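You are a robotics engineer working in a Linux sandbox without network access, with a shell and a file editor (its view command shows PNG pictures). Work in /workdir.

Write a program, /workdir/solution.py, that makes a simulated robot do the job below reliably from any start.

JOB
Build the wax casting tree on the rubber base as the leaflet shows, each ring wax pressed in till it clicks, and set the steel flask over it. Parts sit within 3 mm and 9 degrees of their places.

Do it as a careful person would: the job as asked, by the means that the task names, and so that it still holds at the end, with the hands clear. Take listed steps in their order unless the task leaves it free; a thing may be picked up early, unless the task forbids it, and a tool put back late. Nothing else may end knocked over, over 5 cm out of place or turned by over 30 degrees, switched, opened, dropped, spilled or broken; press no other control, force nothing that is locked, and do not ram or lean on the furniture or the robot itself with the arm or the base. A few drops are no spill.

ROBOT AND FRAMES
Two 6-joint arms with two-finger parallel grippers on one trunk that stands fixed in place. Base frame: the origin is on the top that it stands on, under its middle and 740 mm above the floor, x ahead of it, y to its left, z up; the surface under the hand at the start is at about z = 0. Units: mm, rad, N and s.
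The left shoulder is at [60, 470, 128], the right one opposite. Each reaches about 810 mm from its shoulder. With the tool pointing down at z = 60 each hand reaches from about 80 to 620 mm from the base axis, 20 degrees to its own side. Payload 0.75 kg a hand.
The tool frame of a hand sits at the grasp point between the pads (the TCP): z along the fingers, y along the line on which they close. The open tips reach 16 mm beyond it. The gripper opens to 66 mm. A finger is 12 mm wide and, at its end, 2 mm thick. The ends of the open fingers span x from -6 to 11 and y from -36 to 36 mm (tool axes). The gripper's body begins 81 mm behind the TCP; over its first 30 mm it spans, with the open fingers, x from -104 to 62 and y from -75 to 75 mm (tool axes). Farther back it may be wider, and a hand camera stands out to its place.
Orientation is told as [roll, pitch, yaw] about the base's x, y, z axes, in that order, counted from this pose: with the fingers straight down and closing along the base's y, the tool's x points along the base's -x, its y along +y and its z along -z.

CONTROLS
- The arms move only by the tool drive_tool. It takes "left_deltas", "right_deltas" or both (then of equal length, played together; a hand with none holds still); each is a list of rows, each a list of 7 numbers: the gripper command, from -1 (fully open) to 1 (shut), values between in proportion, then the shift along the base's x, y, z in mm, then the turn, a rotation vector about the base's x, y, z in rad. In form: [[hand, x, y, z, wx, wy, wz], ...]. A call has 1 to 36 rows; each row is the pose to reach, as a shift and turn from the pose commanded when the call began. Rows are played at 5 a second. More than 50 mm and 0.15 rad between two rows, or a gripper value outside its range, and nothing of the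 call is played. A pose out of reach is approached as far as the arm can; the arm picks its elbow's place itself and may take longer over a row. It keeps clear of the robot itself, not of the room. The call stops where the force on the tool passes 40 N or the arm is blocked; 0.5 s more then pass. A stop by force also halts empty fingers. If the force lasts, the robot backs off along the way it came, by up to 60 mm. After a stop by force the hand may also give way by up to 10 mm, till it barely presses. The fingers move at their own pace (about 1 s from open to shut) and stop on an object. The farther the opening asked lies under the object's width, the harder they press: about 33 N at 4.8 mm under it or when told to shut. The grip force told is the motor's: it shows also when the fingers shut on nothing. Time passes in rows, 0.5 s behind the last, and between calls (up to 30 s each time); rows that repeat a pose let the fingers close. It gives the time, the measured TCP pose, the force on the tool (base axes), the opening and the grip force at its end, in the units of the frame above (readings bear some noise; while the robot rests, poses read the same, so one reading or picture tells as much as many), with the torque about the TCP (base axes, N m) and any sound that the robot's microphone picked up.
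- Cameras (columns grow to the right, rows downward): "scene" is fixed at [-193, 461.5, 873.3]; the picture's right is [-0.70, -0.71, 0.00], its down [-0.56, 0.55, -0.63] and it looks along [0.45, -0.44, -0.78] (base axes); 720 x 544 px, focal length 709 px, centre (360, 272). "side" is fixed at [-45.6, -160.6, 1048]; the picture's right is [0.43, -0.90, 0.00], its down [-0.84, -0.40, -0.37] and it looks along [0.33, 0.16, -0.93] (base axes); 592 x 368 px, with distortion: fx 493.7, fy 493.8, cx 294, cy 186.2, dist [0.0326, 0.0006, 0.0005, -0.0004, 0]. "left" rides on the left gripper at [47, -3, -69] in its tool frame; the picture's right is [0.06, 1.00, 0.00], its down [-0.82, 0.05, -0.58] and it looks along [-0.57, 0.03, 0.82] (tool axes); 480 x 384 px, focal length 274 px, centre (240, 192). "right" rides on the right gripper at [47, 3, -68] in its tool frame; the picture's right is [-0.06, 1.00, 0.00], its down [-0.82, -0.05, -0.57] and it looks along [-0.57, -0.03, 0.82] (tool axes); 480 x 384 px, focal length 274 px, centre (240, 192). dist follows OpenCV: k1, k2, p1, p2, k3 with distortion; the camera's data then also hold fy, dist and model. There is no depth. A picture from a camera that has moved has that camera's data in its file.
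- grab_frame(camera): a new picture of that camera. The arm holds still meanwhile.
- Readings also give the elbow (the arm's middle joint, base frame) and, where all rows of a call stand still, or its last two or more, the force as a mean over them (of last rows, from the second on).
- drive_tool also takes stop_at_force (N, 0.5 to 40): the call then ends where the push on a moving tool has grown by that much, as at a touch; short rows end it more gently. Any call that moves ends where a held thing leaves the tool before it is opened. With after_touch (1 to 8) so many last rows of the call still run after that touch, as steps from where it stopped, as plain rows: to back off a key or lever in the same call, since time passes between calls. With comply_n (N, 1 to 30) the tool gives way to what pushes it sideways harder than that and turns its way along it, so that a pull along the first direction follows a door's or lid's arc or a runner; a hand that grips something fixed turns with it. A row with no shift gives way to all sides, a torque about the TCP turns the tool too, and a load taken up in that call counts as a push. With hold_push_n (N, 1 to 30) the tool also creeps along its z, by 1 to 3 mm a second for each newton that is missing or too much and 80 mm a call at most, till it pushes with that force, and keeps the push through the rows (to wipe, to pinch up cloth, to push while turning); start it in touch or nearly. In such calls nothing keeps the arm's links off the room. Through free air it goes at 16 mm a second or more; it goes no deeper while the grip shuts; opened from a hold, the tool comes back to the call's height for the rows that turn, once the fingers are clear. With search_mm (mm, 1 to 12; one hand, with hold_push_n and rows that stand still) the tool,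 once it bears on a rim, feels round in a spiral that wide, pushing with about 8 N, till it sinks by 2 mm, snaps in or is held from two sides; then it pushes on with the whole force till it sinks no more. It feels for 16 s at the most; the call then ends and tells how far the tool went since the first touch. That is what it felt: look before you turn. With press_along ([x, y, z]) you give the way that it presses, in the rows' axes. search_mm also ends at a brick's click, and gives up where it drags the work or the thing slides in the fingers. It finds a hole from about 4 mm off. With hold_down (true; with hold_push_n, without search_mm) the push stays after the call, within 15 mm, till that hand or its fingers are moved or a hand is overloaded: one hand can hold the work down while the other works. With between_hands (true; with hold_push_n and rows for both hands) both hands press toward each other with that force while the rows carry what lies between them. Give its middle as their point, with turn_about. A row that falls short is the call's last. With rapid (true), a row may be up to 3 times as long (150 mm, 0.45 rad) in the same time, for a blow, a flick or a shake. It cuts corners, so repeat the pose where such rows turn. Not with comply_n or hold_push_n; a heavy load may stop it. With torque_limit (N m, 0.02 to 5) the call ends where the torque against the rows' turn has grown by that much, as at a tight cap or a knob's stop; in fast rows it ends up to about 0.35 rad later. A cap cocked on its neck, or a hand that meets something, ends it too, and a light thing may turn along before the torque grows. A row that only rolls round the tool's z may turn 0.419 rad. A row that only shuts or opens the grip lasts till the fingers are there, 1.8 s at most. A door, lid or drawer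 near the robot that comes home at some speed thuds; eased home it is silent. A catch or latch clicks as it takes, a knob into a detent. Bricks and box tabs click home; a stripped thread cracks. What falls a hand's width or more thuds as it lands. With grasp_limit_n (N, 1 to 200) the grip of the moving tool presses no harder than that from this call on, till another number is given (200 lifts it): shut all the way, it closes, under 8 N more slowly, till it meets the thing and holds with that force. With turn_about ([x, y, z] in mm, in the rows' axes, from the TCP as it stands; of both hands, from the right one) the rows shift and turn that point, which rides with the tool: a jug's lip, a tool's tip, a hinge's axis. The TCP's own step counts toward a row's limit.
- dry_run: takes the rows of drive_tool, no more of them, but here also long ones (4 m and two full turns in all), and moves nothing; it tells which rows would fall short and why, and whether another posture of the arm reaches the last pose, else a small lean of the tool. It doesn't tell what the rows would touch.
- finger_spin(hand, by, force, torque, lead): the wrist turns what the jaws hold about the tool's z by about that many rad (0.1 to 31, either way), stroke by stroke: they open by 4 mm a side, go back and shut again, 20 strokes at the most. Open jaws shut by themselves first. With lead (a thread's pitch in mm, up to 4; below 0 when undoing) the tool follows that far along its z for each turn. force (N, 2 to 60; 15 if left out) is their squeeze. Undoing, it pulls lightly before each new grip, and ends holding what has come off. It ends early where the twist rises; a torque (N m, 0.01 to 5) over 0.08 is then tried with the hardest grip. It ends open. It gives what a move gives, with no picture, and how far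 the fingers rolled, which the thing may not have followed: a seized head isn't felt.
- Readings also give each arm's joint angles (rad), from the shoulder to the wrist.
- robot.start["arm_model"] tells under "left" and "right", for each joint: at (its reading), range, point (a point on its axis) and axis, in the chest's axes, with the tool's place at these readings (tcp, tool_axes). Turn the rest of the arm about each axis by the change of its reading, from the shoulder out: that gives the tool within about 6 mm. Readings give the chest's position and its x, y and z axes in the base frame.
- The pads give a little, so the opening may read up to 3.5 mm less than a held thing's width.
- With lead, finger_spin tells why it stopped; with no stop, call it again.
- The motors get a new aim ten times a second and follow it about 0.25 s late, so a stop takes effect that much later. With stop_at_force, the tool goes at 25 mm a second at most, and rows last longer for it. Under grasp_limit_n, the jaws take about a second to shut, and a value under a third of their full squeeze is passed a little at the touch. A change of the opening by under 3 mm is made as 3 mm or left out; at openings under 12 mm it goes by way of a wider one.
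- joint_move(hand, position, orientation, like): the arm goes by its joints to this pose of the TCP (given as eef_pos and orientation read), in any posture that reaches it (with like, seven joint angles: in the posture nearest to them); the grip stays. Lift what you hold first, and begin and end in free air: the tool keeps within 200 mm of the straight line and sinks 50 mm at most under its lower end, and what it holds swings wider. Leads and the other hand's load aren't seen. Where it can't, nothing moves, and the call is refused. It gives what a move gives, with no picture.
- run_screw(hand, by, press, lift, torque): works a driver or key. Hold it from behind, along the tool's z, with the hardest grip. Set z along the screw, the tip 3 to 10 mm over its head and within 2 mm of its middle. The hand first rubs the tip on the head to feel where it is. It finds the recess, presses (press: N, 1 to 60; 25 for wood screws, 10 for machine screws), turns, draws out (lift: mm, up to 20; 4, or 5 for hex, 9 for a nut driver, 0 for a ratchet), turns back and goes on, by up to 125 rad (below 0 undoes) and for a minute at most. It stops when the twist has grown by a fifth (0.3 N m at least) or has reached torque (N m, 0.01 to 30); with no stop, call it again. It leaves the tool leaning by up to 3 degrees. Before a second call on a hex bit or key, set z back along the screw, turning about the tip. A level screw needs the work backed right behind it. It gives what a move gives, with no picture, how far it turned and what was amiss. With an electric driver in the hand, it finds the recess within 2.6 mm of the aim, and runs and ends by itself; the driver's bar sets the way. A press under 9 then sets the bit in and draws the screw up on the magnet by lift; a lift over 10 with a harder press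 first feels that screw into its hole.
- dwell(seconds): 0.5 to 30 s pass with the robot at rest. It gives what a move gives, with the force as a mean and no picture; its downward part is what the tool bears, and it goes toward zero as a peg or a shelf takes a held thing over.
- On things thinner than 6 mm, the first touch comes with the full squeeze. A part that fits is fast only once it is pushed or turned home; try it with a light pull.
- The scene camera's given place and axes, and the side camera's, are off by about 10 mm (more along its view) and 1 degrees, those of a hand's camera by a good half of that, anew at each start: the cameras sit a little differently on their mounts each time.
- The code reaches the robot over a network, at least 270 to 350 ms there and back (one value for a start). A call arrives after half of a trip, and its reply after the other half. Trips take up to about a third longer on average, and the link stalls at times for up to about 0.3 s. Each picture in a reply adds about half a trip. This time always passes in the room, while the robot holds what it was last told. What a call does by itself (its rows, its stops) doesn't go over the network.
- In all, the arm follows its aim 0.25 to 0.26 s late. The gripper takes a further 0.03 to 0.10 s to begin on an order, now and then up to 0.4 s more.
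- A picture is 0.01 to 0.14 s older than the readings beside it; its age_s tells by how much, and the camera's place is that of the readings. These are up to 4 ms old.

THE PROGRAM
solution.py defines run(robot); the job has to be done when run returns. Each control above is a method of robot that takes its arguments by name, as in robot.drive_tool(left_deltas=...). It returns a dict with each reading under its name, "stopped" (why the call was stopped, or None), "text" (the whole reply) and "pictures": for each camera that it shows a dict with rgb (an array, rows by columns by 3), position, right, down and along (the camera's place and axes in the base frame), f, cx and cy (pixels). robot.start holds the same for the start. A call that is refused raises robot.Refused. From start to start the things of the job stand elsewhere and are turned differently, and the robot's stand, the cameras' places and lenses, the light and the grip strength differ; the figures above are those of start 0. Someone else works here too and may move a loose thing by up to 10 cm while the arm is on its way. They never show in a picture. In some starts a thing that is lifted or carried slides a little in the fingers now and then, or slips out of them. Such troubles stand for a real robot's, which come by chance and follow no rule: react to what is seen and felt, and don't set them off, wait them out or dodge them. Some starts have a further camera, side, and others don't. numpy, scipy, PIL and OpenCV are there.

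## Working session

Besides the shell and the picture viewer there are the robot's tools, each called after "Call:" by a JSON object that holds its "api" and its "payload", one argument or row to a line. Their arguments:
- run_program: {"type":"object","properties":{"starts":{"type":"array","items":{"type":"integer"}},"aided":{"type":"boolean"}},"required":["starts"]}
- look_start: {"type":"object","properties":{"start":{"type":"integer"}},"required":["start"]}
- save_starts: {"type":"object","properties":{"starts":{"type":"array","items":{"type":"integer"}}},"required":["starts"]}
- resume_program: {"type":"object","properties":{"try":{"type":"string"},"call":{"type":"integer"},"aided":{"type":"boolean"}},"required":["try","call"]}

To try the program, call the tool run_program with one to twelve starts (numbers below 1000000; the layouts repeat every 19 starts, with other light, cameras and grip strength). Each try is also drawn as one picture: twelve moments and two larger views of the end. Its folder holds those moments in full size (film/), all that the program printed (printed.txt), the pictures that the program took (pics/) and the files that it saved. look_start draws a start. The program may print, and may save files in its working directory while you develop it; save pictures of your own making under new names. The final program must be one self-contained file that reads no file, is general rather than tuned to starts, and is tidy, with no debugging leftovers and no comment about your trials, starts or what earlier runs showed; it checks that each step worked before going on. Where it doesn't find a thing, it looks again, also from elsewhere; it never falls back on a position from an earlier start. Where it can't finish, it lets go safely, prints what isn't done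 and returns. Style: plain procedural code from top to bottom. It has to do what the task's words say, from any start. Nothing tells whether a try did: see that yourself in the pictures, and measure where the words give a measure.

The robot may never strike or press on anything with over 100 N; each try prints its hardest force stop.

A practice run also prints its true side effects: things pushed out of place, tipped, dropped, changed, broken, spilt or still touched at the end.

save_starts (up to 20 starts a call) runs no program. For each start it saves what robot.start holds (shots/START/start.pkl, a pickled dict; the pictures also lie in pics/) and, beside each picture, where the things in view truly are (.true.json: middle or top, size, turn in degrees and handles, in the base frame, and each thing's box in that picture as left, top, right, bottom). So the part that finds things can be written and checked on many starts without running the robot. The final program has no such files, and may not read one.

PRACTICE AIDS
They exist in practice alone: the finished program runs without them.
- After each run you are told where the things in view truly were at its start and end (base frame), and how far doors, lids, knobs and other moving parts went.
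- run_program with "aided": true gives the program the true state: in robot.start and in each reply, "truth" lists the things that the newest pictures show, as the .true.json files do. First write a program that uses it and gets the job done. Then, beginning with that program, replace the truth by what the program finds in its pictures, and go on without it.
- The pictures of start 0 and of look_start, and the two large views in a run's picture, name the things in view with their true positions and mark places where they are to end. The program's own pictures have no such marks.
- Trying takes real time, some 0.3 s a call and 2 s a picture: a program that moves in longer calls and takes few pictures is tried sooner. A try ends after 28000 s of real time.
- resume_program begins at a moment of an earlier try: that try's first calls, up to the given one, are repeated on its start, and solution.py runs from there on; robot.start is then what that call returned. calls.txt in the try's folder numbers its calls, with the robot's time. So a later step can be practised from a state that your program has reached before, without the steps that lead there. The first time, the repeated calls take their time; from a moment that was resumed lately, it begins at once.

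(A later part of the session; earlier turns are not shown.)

```bash
cd /workdir && cat src/p8*.py
```

```text
# ---------------------------------------------------------------- handling

# Sideways offsets at which a tight fit is tried, one after another.
PROBES = np.r_[0 * circle(2), .6 * circle(5)[[0, 2, 4, 1, 3]], 0 * circle(1), 1.1 * circle(7)][:, :2]


def lift(arm, height, step=6.):
    steer(arm, shift(z=height) @ arm.T, step, free=False)


def room_for_fingers(pic, way):
    """Updates what lies close to a loose thing from a picture; tells whether the grasp still has room."""
    spot = way.thing.T[:2, 3]
    for thing in all_but(way.thing):
        if thing.colour and thing.owner is None and norm(cloud_of([thing])[:, :2] - spot).min() < 45:
            refit(pic, thing, 6)
    return clearance(way.arm, way.thing.T @ way.grasp.T, way.opening, surroundings(spot, way.thing))[0] > -2


def take_hold(way):
    """Lowers the fingers around a thing, correcting by sight on the way, and closes them."""
    def hand(distance):
        return shift(*distance * way.entry) @ place(thing) @ grasp.T

    arm, thing, grasp = way.arm, way.thing, way.grasp
    top, world.touched = ((cloud_of([thing]) - hand(0)[:3, 3]) @ way.entry).max(), [thing]
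    set_opening(arm, way.opening)
    visit(arm, hand(top + 32))
    for distance, slide, tolerance in ((top + 11, 25, 2), (4, 0, 1.2), (0, 0, .9)):
        pic = watch(arm, thing, slide)
        if thing.owner is None and not room_for_fingers(pic, way):
            raise Trouble(f'the fingers have no room around the {title(thing)}')
        settle_at(arm, hand(distance), tolerance, free=distance > 0)
        if arm.force[2] > PRESSING if distance else norm(apply(inv(arm.T), hand(0)[:3, 3]) * [1, 0, 1]) > 5:
            steer(arm, hand(top + 15))
            raise Trouble(f'the fingers did not get around the {title(thing)}')
    frail = thing.kind in RINGS + ('spacer',)  # thin wax cracks in a firm or hasty grip
    for _ in range(4):
        set_opening(arm, 0, grasp_limit_n=7 if frail else 200)
        if arm.opening < grasp.width + 1:
            break
        lift(arm, .7)
    log('gripped', thing.kind, arm.opening, arm.reply[arm.name + '_finger_force'], diff(inv(arm.T) @ hand(0), np.eye(4)) * DEG)
    if not -2.5 < arm.opening - grasp.width < 1.5:
        raise Trouble(f'the fingers did not close on the {title(thing)}')
    if frail:
        set_opening(arm, 0, grasp_limit_n=12)
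    thing.width = arm.opening


def pick_up(way):
    arm, thing = way.arm, way.thing
    thing.tried.append(way.grasp.T)
    take_hold(way)
    offset = diff(inv(arm.T) @ thing.T @ way.grasp.T, np.eye(4)) * [1, 0, 1, 0, 1, 0]  # the fingers centre the rest
    thing.T = thing.gripped = nudge(np.eye(4), offset) @ inv(way.grasp.T)
    vars(thing).update(owner=arm, host=None, rest=None, clicks=0, presses=0, tried=[])
    steer(arm, shift(*32 * way.exit / way.exit[2]) @ arm.T, free=False)
    watch(arm)


def let_go(arm, thing, owner):
    """Opens the fingers as far as there is room and draws them straight up, clear of what they held."""
    points, width = surroundings(arm.T[:2, 3], thing), max(arm.opening, thing.width)
    gaps = np.array([5, 7.5, 10])
    rooms = np.minimum.accumulate([clearance(arm, arm.T, width + gap, points)[0] for gap in gaps])
    set_opening(arm, width + gaps[np.minimum(gaps / 2, rooms + 1.5).argmax()])
    put(thing, place(thing), owner)
    lift(arm, cloud_of(tree() if owner else [thing])[:, 2].max() + 18 - arm.T[2, 3], 4)


def set_down(arm, thing, T):
    """Lowers a held thing to the table in about this pose, and lets go."""
    visit(arm, shift(z=30) @ T @ inv(thing.T))
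    refit_held(look(arm), thing)
    settle_at(arm, shift(z=4) @ T @ inv(thing.T), 1.5)
    steer(arm, shift(z=-1) @ T @ inv(thing.T), 3, free=False)
    let_go(arm, thing, None)
    thing.T = T
    come_to_rest(thing)
    if not thing.rest:
        search(thing)


def get_rid_of(arm, thing):
    """Sets a held thing down on a free spot, as near to a good resting pose as the hand can turn it."""
    for spot in free_spots(thing, arm.T)[::3]:
        points, found = surroundings(spot, thing), []
        for T in [grasp.T @ turn(x=aside) @ thing.T for aside in (0, .7, -.7)
                  for grasp in fan(shift(), ROUND, np.linspace(-1.1, 1.1, 23), 0)]:
            body = apply(T, thing.shape.cloud)
            T = shift(*spot - body.mean(0)[:2], -min(body[:, 2].min(), -4)) @ T
            tilt = min(norm(T[2, :3] - lie[2, :3]) for _, lie in good_rests(thing.kind))
            found.append((pose_cost(arm, T @ inv(thing.T), arm.opening + 12, points, 35, .8) + 50 * tilt, tilt, T))
        cost, _, T = min(found, key=first)
        if cost < 20 + 50 * min(tilt for _, tilt, _ in found):
            return set_down(arm, thing, T)
    raise Trouble(f'there is no room to set the {title(thing)} down')


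def home(parent, seat):
    """Where a part belongs. Rings follow their runner's hub, but not the slack in its turn."""
    if parent.kind == 'runner':
        return pose(world.base.T[:3, :3], place(parent)[:3, 3]) @ seat
    return world.base.T @ (seat if parent is world.base else parent.seat @ seat)


def mouth(kind, parent, seat):
    """The thing that a part goes into or over, and the part's pose when it just begins to."""
    if kind in ('runner', 'spacer'):
        rod = next(t for t in tree() if t.kind == 'rod')
        return rod, upright(place(rod) @ shift(z=76))
    entry = place(parent) @ seat @ shift(z=dict(rod=16, flask=10.5).get(kind, STEM_TIP - COLLAR))
    return parent, pose(upright(world.base.T @ seat)[:3, :3], entry[:3, 3])


def stops(kind):
    """The heights above the mouth at which the hand stops to look."""
    return (118, 102, 80, 40, 12) if kind == 'flask' else (26, 12)


def fit_seat(arm, thing, parent, seat, rise=0.):
    """The seat for a held part; for a ring, turned as far as the hand needs room, as it can be set square later.

    Before the approach, which begins higher by rise, the part's pose comes to count from the like side that suits best.
    """
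    points = surroundings(world.base.T[:2, 3], thing)
    limit = min(dict(blue=PI / 2, green=PI / 2, purple=.7).get(thing.kind, 0), PI if rise else .2)
    swivels = np.linspace(-limit, limit, 2 * round(25 * limit) + 1)
    for slack in (0, .7):
        cost, S, swivel = min(((25 * min(abs(a), .25) + pose_cost(
            arm, home(parent, seat) @ turn(z=a) @ inv(thing.T @ S), arm.opening, points, rise, slack), S, a)
            for S in SYMMETRIES[thing.kind][:None if rise else 1] for a in swivels), key=first)
        if cost < np.inf:
            thing.T, thing.gripped = thing.T @ S, thing.gripped @ S
            if slack or swivel: log('SEAT', f'{slack} {cost:.0f} {swivel:.2f}')
            return seat @ turn(z=swivel)
    raise Trouble(f'the {title(thing)} cannot be mounted the way that it is held')


def peek(pic, guide, over):
    """Looks at what a part goes into, from the nearest pose at which the fingers and their load leave it in sight."""
    def merit(hand):
        eye = Record(**{**vars(pic), 'T': hand @ arm.camera})
        shown = sample(clear, project(eye, marks)[None], cv2.INTER_NEAREST).mean()
        return min(shown, enough) - .002 * norm(hand[:3, 3] - over[:3, 3])

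    arm, clear, points = pic.arm, free_sight(pic), obstacles(pic.arm)
    kind, near = load(arm)[0].kind, cKDTree(points)
    if guide.kind == 'rod':
        marks, enough = apply(place(guide), (5.5 if kind in RINGS else 7) * circle(12) + 76 * UP), 1
    elif kind == 'rod':
        marks, enough = apply(guide.T, 8 * circle(12) + 22 * UP), 1
    else:
        marks, enough = cloud_of([guide]), .35 * (kind in RINGS)
    views = [shift(x, y, z) @ over for x, y in grid(-27, 27, -27, 27, 1.5) for z in (0, 18)]
    view = next(T for T in sorted(views, key=merit, reverse=True)
                if apart(T, over) < 1 or route_room(arm, [T], points, near)[0] > 3)
    settle_at(arm, view, 2.5)
    pic = watch(arm, guide, 12)
    if kind == 'rod':
        find_hole(pic)
    log('PEEK', diff(view, over)[:3])
    if apart(view, over) > 3:
        steer(arm, shift(z=-4) @ over)
    return pic


def sink(arm, goal):
    """Lowers the hand gently; tells whether it got as deep as the goal."""
    for _ in range(2):
        steer(arm, goal, 2.2, free=False)
        if arm.T[2, 3] < goal[2, 3] + 1.3:
            return True
    return False


def ease_down(arm, goal):
    """Lowers the hand by millimetres to the goal, or till what it holds bears on its seat, too lightly to click."""
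    for z in np.arange(arm.T[2, 3] - goal[2, 3] - 1, -3, -1):
        log('EASE', f'{z:.1f}', diff(arm.T, goal)[:3], arm.force)
        if not 0 < arm.T[2, 3] - goal[2, 3] < z + 3.6 or arm.force[2] > 8:
            break
        steer(arm, shift(z=z) @ goal, free=False)


def feel_in(arm, thing, guide, entry, start):
    """Lowers a part from the hand's pose start into or over something firm; tells whether it went on."""
    ring = thing.kind in RINGS
    settle_at(arm, shift(z=3.5) @ start, .7, 4)
    if sink(arm, shift(z=-3.5) @ start):
        if ring:
            ease_down(arm, shift(z=-7) @ start)
        else:
            sink(arm, shift(z=-6.3) @ start)
    watch(arm, None if guide.kind == 'rod' else guide)
    offset = diff(place(thing), entry())
    log('PECK', thing.kind, offset * DEG, arm.force)
    return offset[2] < (-3.9 if ring else -4.7) and norm(offset[:2]) < 2.7 and norm(offset[3:5]) < .12


def feel_socket(arm, ring, runner, seat, start):
    """Lowers a ring's stem into a runner's socket; tells whether it went in.

    The stem, half hidden by the band, seems to lie a little beyond where it is.
    A runner is loose on the rod: a stem that jams tips it, and slips in when it is drawn toward the hub.
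    """
    sight = (place(ring) - arm.T @ arm.camera)[:3, 3] * [1, 1, 0]
    beyond = sight / norm(sight) * (1.3 if ring.width > 15 else .4)
    inward = -world.base.T[:3, :2] @ seat[:2, 3] / BRANCH
    draw, depth = .3, 3.4
    settle_at(arm, shift(*beyond + draw * inward + 3.5 * UP) @ start, .9, 4)
    while draw < 3 and depth < 8:
        steer(arm, shift(*beyond + draw * inward - depth * UP) @ start, 2.2, free=False)
        watch(arm, runner)
        tip = apply(inv(place(runner)), apply(place(ring), -STEM_TIP * UP) - beyond) - seat[:3, 3] + COLLAR * UP
        tipped = -place(runner)[:3, 2] @ inward
        log('PECK', ring.kind, f'{draw:.1f} {depth:.1f} tip', tip, f't{tipped * 57:.0f} lean {57 * norm(place(ring)[:2, 2]):.0f}', np.r_[diff(arm.T, start)[:3] @ inward, diff(arm.T, start)[2]])
        if norm(tip[:2]) > 4 or norm(place(ring)[:2, 2]) > .17 or tipped > .065 and tip[2] > -1.3:
            break
        if tipped > .065:
            draw, depth = draw + 1, min(depth, 4.8)
        elif tip[2] < (-3 if depth > 6.4 else -4.2):
            return True
        else:
            depth += min(5.3 + tip[2], 2)
    return False


def let_down(arm, thing, goal):
    """Slides a part that has gone on down to its seat."""
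    for _ in range(6):
        height = place(thing)[2, 3] - goal[2, 3]
        if height < 1 or thing.kind in RINGS:
            break
        steer(arm, shift(z=max(height - 20, -2)) @ goal @ inv(thing.T), 3, free=False)
        log('SLIDE', thing.kind, diff(place(thing), goal) * DEG, arm.force)


def insert(arm, thing, parent, seat):
    """Lines a held part up over its place, feels it in with light touches, lets it down and lets go."""
    def entry():
        return mouth(thing.kind, parent, seat)[1]

    def hand(height, probe=(0, 0)):
        return shift(*probe, height) @ entry() @ inv(thing.T)

    guide, heights = mouth(thing.kind, parent, seat)[0], stops(thing.kind)
    seat = fit_seat(arm, thing, parent, seat, entry()[2, 3] + heights[0] - home(parent, seat)[2, 3])
    visit(arm, hand(heights[0] + 4))
    pic = watch(arm, world.base if guide.kind == 'rod' else guide, 25)
    for height in heights[1:-1]:
        settle_at(arm, hand(height), 1.5)
        watch(arm, guide)
    for probe in PROBES:
        seat = fit_seat(arm, thing, parent, seat)
        pic = peek(pic, guide, hand(heights[-1]))
        seat = fit_seat(arm, thing, parent, seat)
        if guide.kind == 'runner':
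            if feel_socket(arm, thing, guide, seat, hand(0, 1.6 * probe)):
                break
        elif feel_in(arm, thing, guide, entry, hand(0, probe)):
            let_down(arm, thing, home(parent, seat))
            break
        lift(arm, 10)
    else:
        raise Trouble(f'the {title(thing)} does not go in')
    thing.host, thing.seat = parent, shift(*seat[:3, 3])
    let_go(arm, thing, parent)
    thing.T = thing.seat @ turn(z=yaw_of(thing.T))
    watch(arm, thing, 12)


def straighten(ring):
    """Takes a mounted ring from above and sets it, with what it is fixed to, square with the base."""
    goal, points, found = home(ring.owner, ring.seat), surroundings(place(ring)[:2, 3], ring), []
    for way in options(ring, [place(ring)], 10, 35, .5):
        for S in SYMMETRIES[ring.kind]:
            twist = diff(goal @ S, place(ring))
            hands = [nudge(place(ring), twist * share) @ way.grasp.T for share in (0, .5, 1)]
            if abs(twist[5]) < 2.1 and np.ptp([joints_for(way.arm, hand) for hand in hands], axis=0).max() < 2.4:
                costs = [pose_cost(way.arm, hand, way.opening - 5, points, 35, .5) for hand in hands]
                found.append((way.cost + max(costs) + abs(twist[5]), way, S))
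    cost, way, S = min(found, key=first, default=(np.inf, None, None))
    if cost == np.inf:
        raise Trouble(f'neither arm can straighten the {title(ring)}')
    take_hold(way)
    ring.T, height = ring.T @ S, way.arm.T[2, 3] - .5
    for _ in range(3):
        watch(way.arm, ring)
        error = diff(home(ring.owner, ring.seat), place(ring)) * [1, 1, 0, 0, 0, 1]
        log('STRAIGHTEN', error * DEG)
        if norm(error * [1, 1, 0, 0, 0, 30]) < 1:
            break
        grip, error[2] = inv(place(ring)) @ way.arm.T, height - way.arm.T[2, 3]
        steer(way.arm, nudge(place(ring), error) @ grip, 2, free=False)
        ring.T = ring.seat @ turn(z=yaw_of(inv(place(ring.owner)) @ way.arm.T @ inv(grip)))
    let_go(way.arm, ring, ring.owner)


def askew(ring):
    error = diff(place(ring), home(ring.owner, ring.seat))
    log('ASKEW?', ring.kind, error * DEG, np.degrees(yaw_of(ring.T)))
    return norm(error[:2]) > 1.8 or ring.clicks < 1 and abs(ring.T[1, 0]) > .06


def hover_over(rings):
    """Brings a fingertip over each of two opposite rings, or both over one; gives the arm and its pose on the tops."""
    x, y = rings[0].seat[:2, 3]
    opening, yaws = (2 * BRANCH - 1.5, np.arctan2(y, x) + ROUND[3::6]) if len(rings) > 1 else (3, ROUND[::3])
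    top = shift(*np.mean([apply(place(r), r.shape.cloud.max(0) * UP) for r in rings], 0)) @ turn(z=yaw_of(world.base.T))
    points = surroundings(top[:2, 3], *rings)
    cost, arm, G = min(((pose_cost(arm, top @ G, opening, points, 45) + .003 * apart(arm.T, top), arm, G)
                        for arm in world.arms for yaw in yaws for tilt in TILTS
                        for G in [turn(z=yaw) @ turn(y=tilt) @ DOWN @ shift(x=4.9 * np.sign(tilt))]),
                       key=lambda way: way[0])
    if cost == np.inf:
        raise Trouble('neither arm can press the rings in')
    visit(arm, shift(z=max(100 - top[2, 3], 25)) @ top @ G)
    set_opening(arm, opening)
    return arm, G


def ring_tops(arm, rings, slide=0):
    """Looks at the rings; gives the pose midway between their tops."""
    pic = watch(arm, rings[0], slide)
    if not refit(pic, rings[-1]):
        watch(arm, rings[-1], slide)
    tops = [apply(place(ring), ring.shape.cloud.max(0) * UP) for ring in rings]
    return shift(*np.mean(tops, 0)) @ turn(z=yaw_of(place(rings[0].owner)))


def clicks_due(rings):
    return int(sum(1 - ring.clicks for ring in rings))


def bear_down(arm, rings):
    """Pushes straight down, harder step by step, till the rings click; gives up if the tree begins to lean."""
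    touch, q, attempt = arm.T, joints(arm, arm.aim), rings[0].presses
    for _ in range(22):
        drift = diff(touch, arm.T) * [1, 1, 0, 1, 1, 1]
        log('PRESS', diff(arm.T, touch) * DEG, arm.force, arm.reply.get('heard'))
        if not clicks_due(rings) or arm.force[2] > 12 + 10 * len(rings) + attempt or norm(drift[:2]) > 1.6 + .7 * attempt:
            break
        q = q + .6 * (joints_for(arm, nudge(arm.T, drift)) - joints_for(arm, arm.T))
        q = q - jacobian(arm, q, arm.T[:3, 3])[2] * (3 if arm.force[2] < 30 else 2) / STIFFNESS
        move(arm, [q] * 3)
    move(arm, [aim_for(arm, shift(z=1) @ arm.T)], 3)


def press(rings):
    """Presses rings in till they click. Opposite rings are pressed together, as one alone would tip the runner."""
    if all(ring.clicks == 1 or ring.presses > 4 for ring in rings):
        return
    for attempt in range(4):
        arm, G = hover_over(rings)
        top = ring_tops(arm, rings, 25)
        crooked = [ring for ring in rings if askew(ring)]
        if not crooked or attempt == 3:
            break
        straighten(crooked[0])
    steer(arm, shift(z=9) @ top @ G)
    top = ring_tops(arm, rings)
    settle_at(arm, shift(z=3.5) @ top @ G, .8, 4)
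    world.touched = [ring for ring in rings if ring.clicks < 1]
    for ring in rings:
        ring.presses += 1
    steer(arm, shift(z=-2) @ top @ G, 2.5, free=False)
    bear_down(arm, rings)
    lift(arm, max(100 - top[2, 3], 25))
    if clicks_due(rings):
        raise Trouble(f'a {title(rings[0])} did not click')
    for ring in rings:
        ring.clicks = 1
    ring_tops(arm, rings, 12)
    if askew(rings[0]):
        straighten(rings[0])


# ---------------------------------------------------------------- the job

def mount(kind, colour, parent, seat):
    """Fetches a part, by way of a spot on the table if need be, and puts it in its seat."""
    if any(t.kind == kind and np.array_equal(t.seat[:, 3], seat[:, 3]) for t in load(parent)):
        return
    for _ in range(6):
        for arm in world.arms:
            for thing in load(arm)[:1]:
                if (thing.kind, thing.colour) == (kind, colour):
                    insert(arm, thing, parent, seat)
                    checkpoint('mounted')
                    return
                get_rid_of(arm, thing)
        rise = mouth(kind, parent, seat)[1][2, 3] + stops(kind)[0] - home(parent, seat)[2, 3]
        plan = plan_move(loose(kind, colour), home(parent, seat), rise)
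        log('PLAN', kind, plan.arm.name, f'{plan.cost:.0f}', plan.rest, plan.goal is not None and plan.goal[:3, 3], plan.grasp.width, plan.grasp.T[:3, 2], plan.exit)
        pick_up(plan)
        checkpoint('picked')
        if plan.rest:
            set_down(plan.arm, plan.thing, plan.goal)
        elif plan.goal is None:
            get_rid_of(plan.arm, plan.thing)
    raise Trouble(f'no good grip was found on the {colour} part')


def study_base():
    """Finds how the square hole in the base is turned, and from which side the tree is best built."""
    for arm, view in views_around(apply(world.base.T, 22 * UP), 3):
        visit(arm, view)
        if find_hole(watch(arm, world.base, 25)):
            return choose_front()
    raise Trouble('the hole in the base does not show')


def check_tree():
    """Looks the tree over from three sides: every ring has to show in its seat, and the top has to stand square."""
    seen = [t for pic in pictures_from(views_around(apply(world.base.T, 70 * UP), 3)) for t in pic.shown]
    unseen = [t for t in all_but(*seen) if t.kind in RINGS and t.owner]
    if unseen:
        mark_astray(*unseen)
        raise Trouble(f'a {title(unseen[0])} does not show in its seat')
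    crooked = [ring for ring in load(part('runner', 'yellow')) if askew(ring)]
    if len(crooked) > 1:
        straighten(crooked[0])


def build_tree():
    """Does those of the leaflet's steps that are not yet done, in their order."""
    base, rod = world.base, part('rod', 'red')
    if not load(base) and not rod.owner:
        study_base()
    mount('rod', 'red', base, shift(z=6))
    for colour, ring_colour, height in (('orange', 'blue', 22), ('yellow', 'green', 68)):
        if colour == 'yellow':
            mount('spacer', 'red', rod, shift(z=28))
        mount('runner', colour, base, shift(z=height))
        runner = part('runner', colour)
        for socket in SOCKETS:
            mount(ring_colour, ring_colour, runner, shift(*socket, 12 + COLLAR))
        for axis in (0, 1):
            press([ring for ring in load(runner) if ring.seat[axis, 3]])
    mount('purple', 'purple', rod, shift(z=76 + COLLAR) @ QUARTERS[1])  # crosswise, the fingers have room
    press([part('purple', 'purple')])
    if part('flask', 'steel').owner is None:
        check_tree()
    mount('flask', 'steel', base, shift(z=6))


def free_hands():
    """Notes what has left the fingers, lets go of what they hold in vain, and draws the hands up."""
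    for arm in world.arms:
        for thing in load(arm)[:1]:
            if arm.opening < max(thing.width - 3, 1.2) or 'left the tool' in str(arm.reply['stopped']):
                put(thing, place(thing), None)
                mark_astray(thing)
        if not load(arm) and arm.grip > .99:
            set_opening(arm, arm.opening + 12)
        if arm.T[2, 3] < 130:
            lift(arm, 30)


def recover():
    """Finds again whatever has gone astray; if nothing has, a held part is set down to be taken anew."""
    free_hands()
    for arm in world.arms:
        if load(arm) and not world.astray:
            get_rid_of(arm, load(arm)[0])
    while world.astray:
        search(world.astray[0])
        del world.astray[0]


def progress():
    return sum(t.clicks + (t.seat is not None) for t in world.things)


def clear_hands():
    for arm in world.arms * 2:
        try:
            free_hands()
            for thing in load(arm)[:1]:
                get_rid_of(arm, thing)
            park(arm)
        except Trouble as trouble:
            print(f'Setback: {trouble}.')


def run(robot):
    world.robot = robot
    world.arms = [new_arm(name, robot.start) for name in ('left', 'right')]
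    setbacks = []
    while len(setbacks) < 40 and setbacks.count(progress()) < 8:
        try:
            if world.base is None:
                survey()
            recover()
            build_tree()
            break
        except (Trouble, ValueError) as trouble:
            print(f'Setback: {trouble}.')
            log('SETBACK', trouble, '' if isinstance(trouble, Trouble) else __import__('traceback').format_exc())
            checkpoint('setback')
            setbacks.append(progress())
    clear_hands()
    seated = [(t.kind, t.colour) for t in (tree() if world.base else []) if t.clicks == 1 or t.kind not in RINGS]
    undone = [f'{count - seated.count(key)} {title(new_thing(*key, None))}'
              for key, count in WANTED.items() if seated.count(key) < count]
    print(f'Not done; still to be seated: {", ".join(undone)}.' if undone else 'The tree stands in its flask.')
```

```bash
cd /workdir && cat src/p1.py src/p3.py
```

```text
"""Builds the wax casting tree on the rubber base and sets the flask over it.

Each part has a 3D model whose outline is fitted to the hand cameras' pictures.
A survey of the table finds the parts and calibrates both arms. Then the parts
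are fetched in the leaflet's order, lined up by sight, seated and checked.
Units are mm, rad and N. Poses are 4 x 4 matrices in the base frame. A hand's
frame has the tool's axes and its origin midway between the fingertips.
"""
from types import SimpleNamespace as Record

import cv2
import numpy as np
from scipy.spatial import cKDTree
from scipy.spatial.transform import Rotation

PI = np.pi
UP = np.array([0., 0., 1.])
world = Record(robot=None, arms=[], things=[], base=None, astray=[], touched=[])


class Trouble(Exception):
    """A step did not work as planned."""


class NoWay(Trouble):
    """No clear way leads to a pose."""


# ---------------------------------------------------------------- poses

def pose(R=np.eye(3), p=(0, 0, 0)):
    T = np.eye(4)
    T[:3, :3], T[:3, 3] = R, p
    return T


def turn(x=0., y=0., z=0.):
    return pose(cv2.Rodrigues(np.array([x, y, z], float))[0])


def shift(x=0., y=0., z=0.):
    return pose(p=(x, y, z))


def inv(T):
    return pose(T[:3, :3].T, -T[:3, 3] @ T[:3, :3])


def apply(T, points):
    return np.asarray(points) @ T[:3, :3].T + T[:3, 3]


def nudge(T, d):
    """T shifted by d[:3] and turned about its own origin by d[3:6]."""
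    return pose(turn(*d[3:6])[:3, :3] @ T[:3, :3], T[:3, 3] + d[:3])


def diff(A, B):
    """The nudge that takes B to A."""
    return np.r_[A[:3, 3] - B[:3, 3], Rotation.from_matrix(A[:3, :3] @ B[:3, :3].T).as_rotvec()]


def norm(v):
    return np.linalg.norm(v, axis=-1)


def first(row):
    return row[0]


def apart(A, B):
    return norm(A[:2, 3] - B[:2, 3])


def yaw_of(T):
    return np.arctan2(T[1, 0], T[0, 0])


def on_table(x, y, yaw=0.):
    return shift(x, y) @ turn(z=yaw)


def upright(T):
    return shift(*T[:3, 3]) @ turn(z=yaw_of(T))


def trust(sigmas, frame=np.eye(4), T=None):
    """Information matrix of a pose T that may shift along and turn about the frame's axes by so much."""
    A = np.kron(np.eye(2), frame[:3, :3].T)
    if T is not None:
        A[:3, 3:] = np.cross(frame[:3, 3] - T[:3, 3], frame[:3, :3].T)
    return A.T @ np.diag(np.asarray(sigmas, float) ** -2) @ A


# ---------------------------------------------------------------- shapes

def circle(count):
    a = np.arange(count) * 2 * PI / count
    return np.c_[np.cos(a), np.sin(a), 0 * a]


def grid(x0, x1, y0, y1, step):
    return np.mgrid[x0:x1 + 1e-6:step, y0:y1 + 1e-6:step].reshape(2, -1).T


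def subdivide(rows, step):
    out = []
    for a, b in zip(rows, rows[1:]):
        n = max(1, int(np.ceil(norm(b - a).max() / step)))
        out += [a + (b - a) * k / n for k in range(n)]
    return np.array(out + [rows[-1]])


def loft(loops, step=7):
    """Outward-facing quads that join a series of closed loops."""
    G = np.asarray(loops, float)
    G = subdivide(subdivide(np.concatenate([G, G[:, :1]], 1), step).swapaxes(0, 1), step)
    Q = np.stack([G[:-1, :-1], G[1:, :-1], G[1:, 1:], G[:-1, 1:]], 2).reshape(-1, 4, 3)
    volume = (np.cross(Q[:, 2] - Q[:, 0], Q[:, 3] - Q[:, 1]) * Q.mean(1)).sum()
    return Q if volume > 0 else Q[:, ::-1]


def lathe(profile, sides=24):
    """A profile of (radius, z) spun about z; four sides give a square bar."""
    a = (np.arange(sides) + .5) * 2 * PI / sides
    k = 2 ** .5 if sides == 4 else 1 + (PI / sides) ** 2 / 5
    return loft([np.c_[r * k * np.cos(a), r * k * np.sin(a), np.full(sides, z)] for r, z in profile])


def stack(sections, step=7):
    """A solid through rectangles given as (x0, x1, y0, y1, z)."""
    L = [np.array([[a, c, z], [b, c, z], [b, d, z], [a, d, z]], float) for a, b, c, d, z in sections]
    return loft([L[0] * 0 + L[0].mean(0)] + L + [L[-1] * 0 + L[-1].mean(0)], step)


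def box(x0, x1, y0, y1, z0, z1):
    return stack([(x0, x1, y0, y1, z0), (x0, x1, y0, y1, z1)])


def tube(r0, r1, z0, z1, bevel=0.):
    b = max(bevel, .01)
    return [(r0, z0), (r1 - b, z0), (r1, z0 + b), (r1, z1 - b), (r1 - b, z1), (r0, z1), (r0, z0)]


def mesh(*solids, dots=2):
    """Faces of the solids, a cloud of points on them, and points along their convex edges with both faces' normals."""
    normals, edges = [], []
    for Q in solids:
        N = np.cross(Q[:, 2] - Q[:, 0], Q[:, 3] - Q[:, 1])
        N /= norm(N)[:, None]
        normals.append(N)
        A, B = Q.reshape(-1, 3), np.roll(Q, -1, 1).reshape(-1, 3)
        real = norm(B - A) > 1e-6
        A, B, N = A[real], B[real], np.repeat(N, 4, 0)[real]
        i, j = cKDTree(A + B).query_pairs(1e-5, output_type='ndarray').T
        convex = (np.cross(N[i], N[j]) * (B - A)[i]).sum(1) > .01 * norm(B - A)[i]
        for a, b, n1, n2 in zip(A[i[convex]], B[i[convex]], N[i[convex]], N[j[convex]]):
            n = int(np.ceil(norm(b - a) / 1.5))
            edges += [(a + (b - a) * (k + .5) / n, (b - a) / n, n1, n2) for k in range(n)]
    quads = np.concatenate(solids)
    corners = np.linspace(*np.linspace(quads[:, :2], quads[:, :1:-1], dots).transpose(2, 0, 1, 3), dots).reshape(-1, 3)
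    cloud = corners[np.unique((corners / 2.5).round(), axis=0, return_index=True)[1]]
    low, high = corners.min(0), corners.max(0)
    return Record(quads=quads, normals=np.concatenate(normals), centres=quads.mean(1), edges=np.array(edges),
                  cloud=cloud, middle=(low + high) / 2, radius=norm(corners - (low + high) / 2).max())


def ring_mesh(*head):
    """A ring in the xz plane about its origin, with its stem along -z."""
    band = apply(turn(x=PI / 2), lathe(tube(8.5, 10.52, -3.55, 3.55, .5), 40))
    stem = lathe([(0, -STEM_TIP), (1.5, -STEM_TIP), (2, 2.5 - STEM_TIP), (2, -COLLAR), (3.6, -COLLAR),
                  (3.6, -11.7), (2.6, -11.7), (2.6, -10.2), (0, -10.2)], 16)
    return mesh(band, stem, *head)


def runner_mesh():
    branch = [box(7.5, 23.3, -2.9, 2.9, .8, 5.95),
              lathe([(0, 0), (5.12, 0), (5.12, 11.95), (0, 11.95)]) + [BRANCH, 0, 0]]
    return mesh(lathe(tube(4.3, 8.27, 0, 11.95, .55), 4),
                *[apply(quarter, solid) for solid in branch for quarter in QUARTERS])


QUARTERS = [turn(z=k * PI / 2) for k in range(4)]
BRANCH = 27.5      # from a runner's middle to its sockets
COLLAR = 13.7      # from a ring's middle to the collar that seats on a socket
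STEM_TIP = 20.7    # from a ring's middle to the end of its stem
FINGER = [(-4.9, 4.9, 0, 1.9, 0), (-28.6, 17.8, 6.6, 30.6, -65), (-32, 25, 7.8, 31, -77), (-32, 25, 9, 31, -96)]
SHAPES = dict(
    base=mesh(lathe([(0, 0), (52.4, 0), (52.4, 15.8), (51.7, 16.5), (48, 16.5), (47, 5), (14, 5), (10, 22),
                     (0, 22)], 64)),
    rod=mesh(box(-4, 4, -4, 4, 0, 76)),
    runner=runner_mesh(),
    spacer=mesh(lathe(tube(6, 8.9, 0, 34, .2), 32)),
    blue=ring_mesh(),
    green=ring_mesh(box(-6.5, 6.5, -4.9, 4.9, 8.7, 12)),
    purple=ring_mesh(lathe([(0, 8.3), (5.3, 8.3), (7.25, 10.55), (6, 13.95), (0, 13.95)])),
    flask=mesh(lathe(tube(42.8, 44.9, 0, 120), 64)),
    rack=mesh(box(-15.7, 15.7, -110, 110, 0, 16.3), dots=4),
    block=mesh(box(-19.7, 19.7, -24.7, 24.7, 0, 23.7), dots=4),
    leaflet=mesh(stack([(0, 193, -210, 210, 0), (134, 136, -210, 210, 265)], 14)),
    post=mesh(lathe([(0, 0), (52, 0), (52, 45), (40, 75), (28, 110), (28, 400), (0, 400)]),
              apply(shift(z=40) @ turn(y=-.3), lathe([(0, 60), (30, 60), (45, 200), (45, 450), (0, 450)]))),
    pedestal=mesh(lathe([(0, 0), (124, 0), (124, 26), (112, 98), (65, 100), (65, 150), (0, 150)])),
    finger=mesh(stack(FINGER)),
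    thumb=mesh(stack([(a, b, -d, -c, z) for a, b, c, d, z in FINGER])))

# The ways that each kind of thing rests: its pose over a spot of the table,
# and the turn about the vertical after which it looks the same (0: any turn).
RESTS = dict(
    base=dict(upright=(shift(), 0)),
    flask=dict(upright=(shift(), 0)),
    rod=dict(racked=(shift(z=4), PI / 2), upright=(shift(), PI / 2), lying=(shift(0, 38, 4) @ turn(x=PI / 2), PI)),
    runner=dict(upright=(shift(), PI / 2), inverted=(shift(z=12) @ turn(x=PI), PI / 2)),
    spacer=dict(upright=(shift(), 0), lying=(shift(0, 17, 9) @ turn(x=PI / 2), PI)),
    blue=dict(racked=(shift(z=16 + COLLAR), PI), lying=(shift(z=4) @ turn(x=PI / 2), 2 * PI)),
    green=dict(lying=(shift(z=4.5) @ turn(x=1.52), 2 * PI)),
    purple=dict(lying=(shift(z=5.4) @ turn(x=1.43), 2 * PI)))
KINDS = dict(black=['base'], red=['rod', 'spacer'], orange=['runner'], yellow=['runner'],
             blue=['blue'], green=['green'], purple=['purple'])


def new_thing(kind, colour, T, rest=None):
    """A thing's pose T counts from its owner: the table (None), another thing or an arm."""
    return Record(kind=kind, colour=colour, shape=SHAPES[kind], T=T, rest=rest, owner=None, seat=None,
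                  host=None, clicks=0, presses=0, tried=[])


def title(thing):
    return f'{thing.colour} {"ring" if thing.kind == thing.colour else thing.kind}'


def place(thing):
    return thing.T if thing.owner is None else place(thing.owner) @ thing.T


def put(thing, T, owner):
    thing.T, thing.owner = (T if owner is None else inv(place(owner)) @ T), owner


def all_but(*things):
    return [t for t in world.things if not any(t is u for u in things)]


def part(kind, colour):
    return next(t for t in world.things if (t.kind, t.colour) == (kind, colour))


def loose(kind, colour):
    return [t for t in world.things if (t.kind, t.colour) == (kind, colour) and t.owner is None]


def load(owner):
    """All that an arm holds, or that is mounted on a thing."""
    return [u for t in world.things if t.owner is owner for u in [t] + load(t)]


def tree():
    return [world.base] + load(world.base)


# ---------------------------------------------------------------- arms

UPPER_ARM, FOREARM, TOOL_LENGTH = np.array([59.5, 0, 300]), 300., 199.75
JOINT_LOW = np.array([-3., -1.7, .42, -2.9, .25, -2.95])
JOINT_HIGH = np.array([3., 1.19, 3., 2.9, 2.15, 2.95])
# How far the joints end beyond their aim after a falling and after a rising move: unloaded, and more per N m.
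USUAL_LAG = np.array([[2, 5, 0, 2, 4, 2], [-2, -2, -3, -2, -2, -2]]) / 1e3
LOAD_LAG = np.array([[0, 3.6, 4, 12, 9, 0], [0, 1.1, 1, 12, 9, 0]]) / 1e3
STIFFNESS = np.array([43, 265, 227, 10, 37, 10]) * 1e3
PRESSING = 15  # an upward force beyond what the joints' friction alone shows
TIPS = shift(4, 0, 15)
DOWN = turn(y=PI)


def camera_pose(shot):
    u, _, v = np.linalg.svd(np.c_[shot['right'], shot['down'], shot['along']])
    return pose(u @ v, shot['position'])


def tool_reading(name, reply):
    return pose(Rotation.from_euler('xyz', reply[name + '_orientation']).as_matrix(), reply[name + '_eef_pos']) @ DOWN


def new_arm(name, start):
    """errors holds 6 joint offsets, 4 joint sags per N m, and a nudge of the hand on the wrist."""
    read = tool_reading(name, start)
    shot = start['pictures'].get(name) or world.robot.grab_frame(camera=name)['pictures'][name]
    camera = inv(read) @ camera_pose(shot)
    shoulder = np.add(start['arm_model'][name]['point'][1], start['chest position'])
    arm = Record(name=name, shoulder=shoulder, side=np.sign(shoulder[1]), errors=np.zeros(16), cast=np.ones(3),
                 camera=inv(TIPS) @ camera, aim=read, aim_known=False, grip=-1., lag=USUAL_LAG.copy(), owner=None)
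    take_readings(arm, start)
    return arm


def joints(arm, tool):
    """Joint angles for a tool pose, with the elbow up; a pose out of reach gives a straight arm."""
    wrist = apply(tool, [0, 0, -TOOL_LENGTH]) - arm.shoulder
    upper, crook = norm(UPPER_ARM), np.arctan2(UPPER_ARM[0], UPPER_ARM[2])
    bend = np.arccos(np.clip((wrist @ wrist - upper ** 2 - FOREARM ** 2) / (2 * upper * FOREARM), -1, 1))
    lean = np.arctan2(norm(wrist[:2]), wrist[2]) - np.arctan2(FOREARM * np.sin(bend), upper + FOREARM * np.cos(bend))
    waist = np.arctan2(wrist[1], wrist[0])
    M = turn(y=-lean - bend) @ turn(z=-waist) @ tool
    return np.array([waist, lean - crook, bend + crook, np.arctan2(M[1, 2], M[0, 2]),
                     np.arccos(np.clip(M[2, 2], -1, 1)), np.arctan2(M[2, 1], -M[2, 0])])


def chain(arm, q):
    """A point on each joint's axis, the axes, and the tool's pose."""
    frames = [shift(*arm.shoulder) @ turn(z=q[0])]
    for link in (turn(y=q[1]), shift(*UPPER_ARM) @ turn(y=q[2]), shift(z=FOREARM) @ turn(z=q[3]),
                 turn(y=q[4]), turn(z=q[5])):
        frames.append(frames[-1] @ link)
    frames = np.array(frames)
    return frames[:, :3, 3], frames[range(6), :3, [2, 1, 1, 2, 1, 2]], frames[5] @ shift(z=TOOL_LENGTH)


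def jacobian(arm, q, point):
    origins, axes, _ = chain(arm, q)
    return np.r_[np.cross(axes, point - origins).T, axes.T]


def weight_torques(arm, q):
    origins, axes, tool = chain(arm, q)
    torque = np.zeros(6)
    for n, mass, centre in ((2, .8, .3 * origins[1] + .7 * origins[2]), (3, .75, .4 * origins[2] + .6 * origins[3]),
                            (6, .85, apply(tool, [-12, 0, -115]))):
        torque[:n] += np.cross(axes[:n], centre - origins[:n])[:, 2] * -.00981 * mass
    return torque


def lags(arm, q):
    return arm.lag + LOAD_LAG * weight_torques(arm, q)


def error_terms(arm, q):
    """How the joint offsets and the sag under the arm's own weight add to the joint angles."""
    return np.c_[np.eye(6), np.diag(weight_torques(arm, q))[:, 1:5]]


def true_hand(arm, read):
    q = joints(arm, read)
    return chain(arm, q + error_terms(arm, q) @ arm.errors[:10])[2] @ nudge(TIPS, arm.errors[10:])


def joints_for(arm, hand):
    """The joint readings at which the hand truly has this pose."""
    q = joints(arm, hand @ inv(nudge(TIPS, arm.errors[10:])))
    return q - error_terms(arm, q) @ arm.errors[:10]


def aim_for(arm, hand):
    """The joint angles to ask for, so that the hand comes near this pose from any side."""
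    q = joints_for(arm, hand)
    return q - lags(arm, q).mean(0)


def joint_room(arm, hand):
    q = joints(arm, hand @ inv(TIPS)) - arm.errors[:6]
    return min((q - JOINT_LOW).min(), (JOINT_HIGH - q).min())


def take_readings(arm, reply):
    arm.reply, arm.read, arm.opening = reply, tool_reading(arm.name, reply), reply[arm.name + '_opening']
    arm.force = np.array(reply.get(arm.name + '_mean force', reply[arm.name + '_ft_force']))
    arm.T = true_hand(arm, arm.read)


def listen(heard):
    """Shares the clicks that were heard out among the things that the fingers work on."""
    clicks = heard.count('snap') + heard.count('click') - heard.count('pop')
    for thing in world.touched:
        thing.clicks = np.clip(thing.clicks + clicks / len(world.touched), 0, 1)


def drive(arm, aims, **options):
    """Plays tool poses as rows."""
    for first in range(0, len(aims), 36):
        part = aims[first:first + 36]
        rows = [[arm.grip, *diff(aim, arm.aim).tolist()] for aim in part]
        try:
            take_readings(arm, world.robot.drive_tool(**{arm.name + '_deltas': rows}, **options))
        except world.robot.Refused as refusal:
            raise Trouble(f'a move was refused: {refusal}')
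        arm.aim = part[-1]
        listen(str(arm.reply.get('heard')))
        if arm.reply['stopped'] or 'out of reach' in arm.reply['text']:
            arm.aim, arm.aim_known = arm.read, False
            raise Trouble(f'the {arm.name} arm did not get there: {arm.reply["stopped"] or "out of reach"}')


def pin_aim(arm):
    """Rows count from the commanded pose; an absolute move in free air makes that known again."""
    if not arm.aim_known:
        angles = Rotation.from_matrix((arm.aim @ DOWN)[:3, :3]).as_euler('xyz')
        try:
            take_readings(arm, world.robot.joint_move(hand=arm.name, position=arm.aim[:3, 3].tolist(),
                                                      orientation=angles.tolist(),
                                                      like=arm.reply[arm.name + '_joint angles']))
            arm.aim_known = True
        except world.robot.Refused:
            pass


def move(arm, stations, step=40.):
    """Drives from the present aim through these joint angles, by at most step mm a row."""
    aims, q = [], joints(arm, arm.aim)
    for goal in stations:
        goal = np.clip(goal, JOINT_LOW - .025, JOINT_HIGH + .025)
        for n in range(1, 200):
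            way = [chain(arm, q + (goal - q) * k / n)[2] for k in range(n + 1)]
            if all(norm(d[:3]) < step and norm(d[3:]) < .145 for d in map(diff, way[1:], way)):
                break
        aims, q = aims + way[1:], goal
    drive(arm, aims)


def set_opening(arm, opening, **options):
    arm.grip = float(np.clip(1 - opening / 33, -1, 1))
    drive(arm, [arm.aim] * 2, **options)


def look(arm):
    shot = world.robot.grab_frame(camera=arm.name)['pictures'][arm.name]
    pic = Record(arm=arm, rgb=shot['rgb'], f=shot['f'], centre=np.array([shot['cx'], shot['cy']]) - .5,
                 read=arm.read, opening=arm.opening)
    locate_camera(pic)
    return develop(pic)


def locate_camera(pic):
    pic.hand = true_hand(pic.arm, pic.read)
    pic.T = pic.hand @ pic.arm.camera
```

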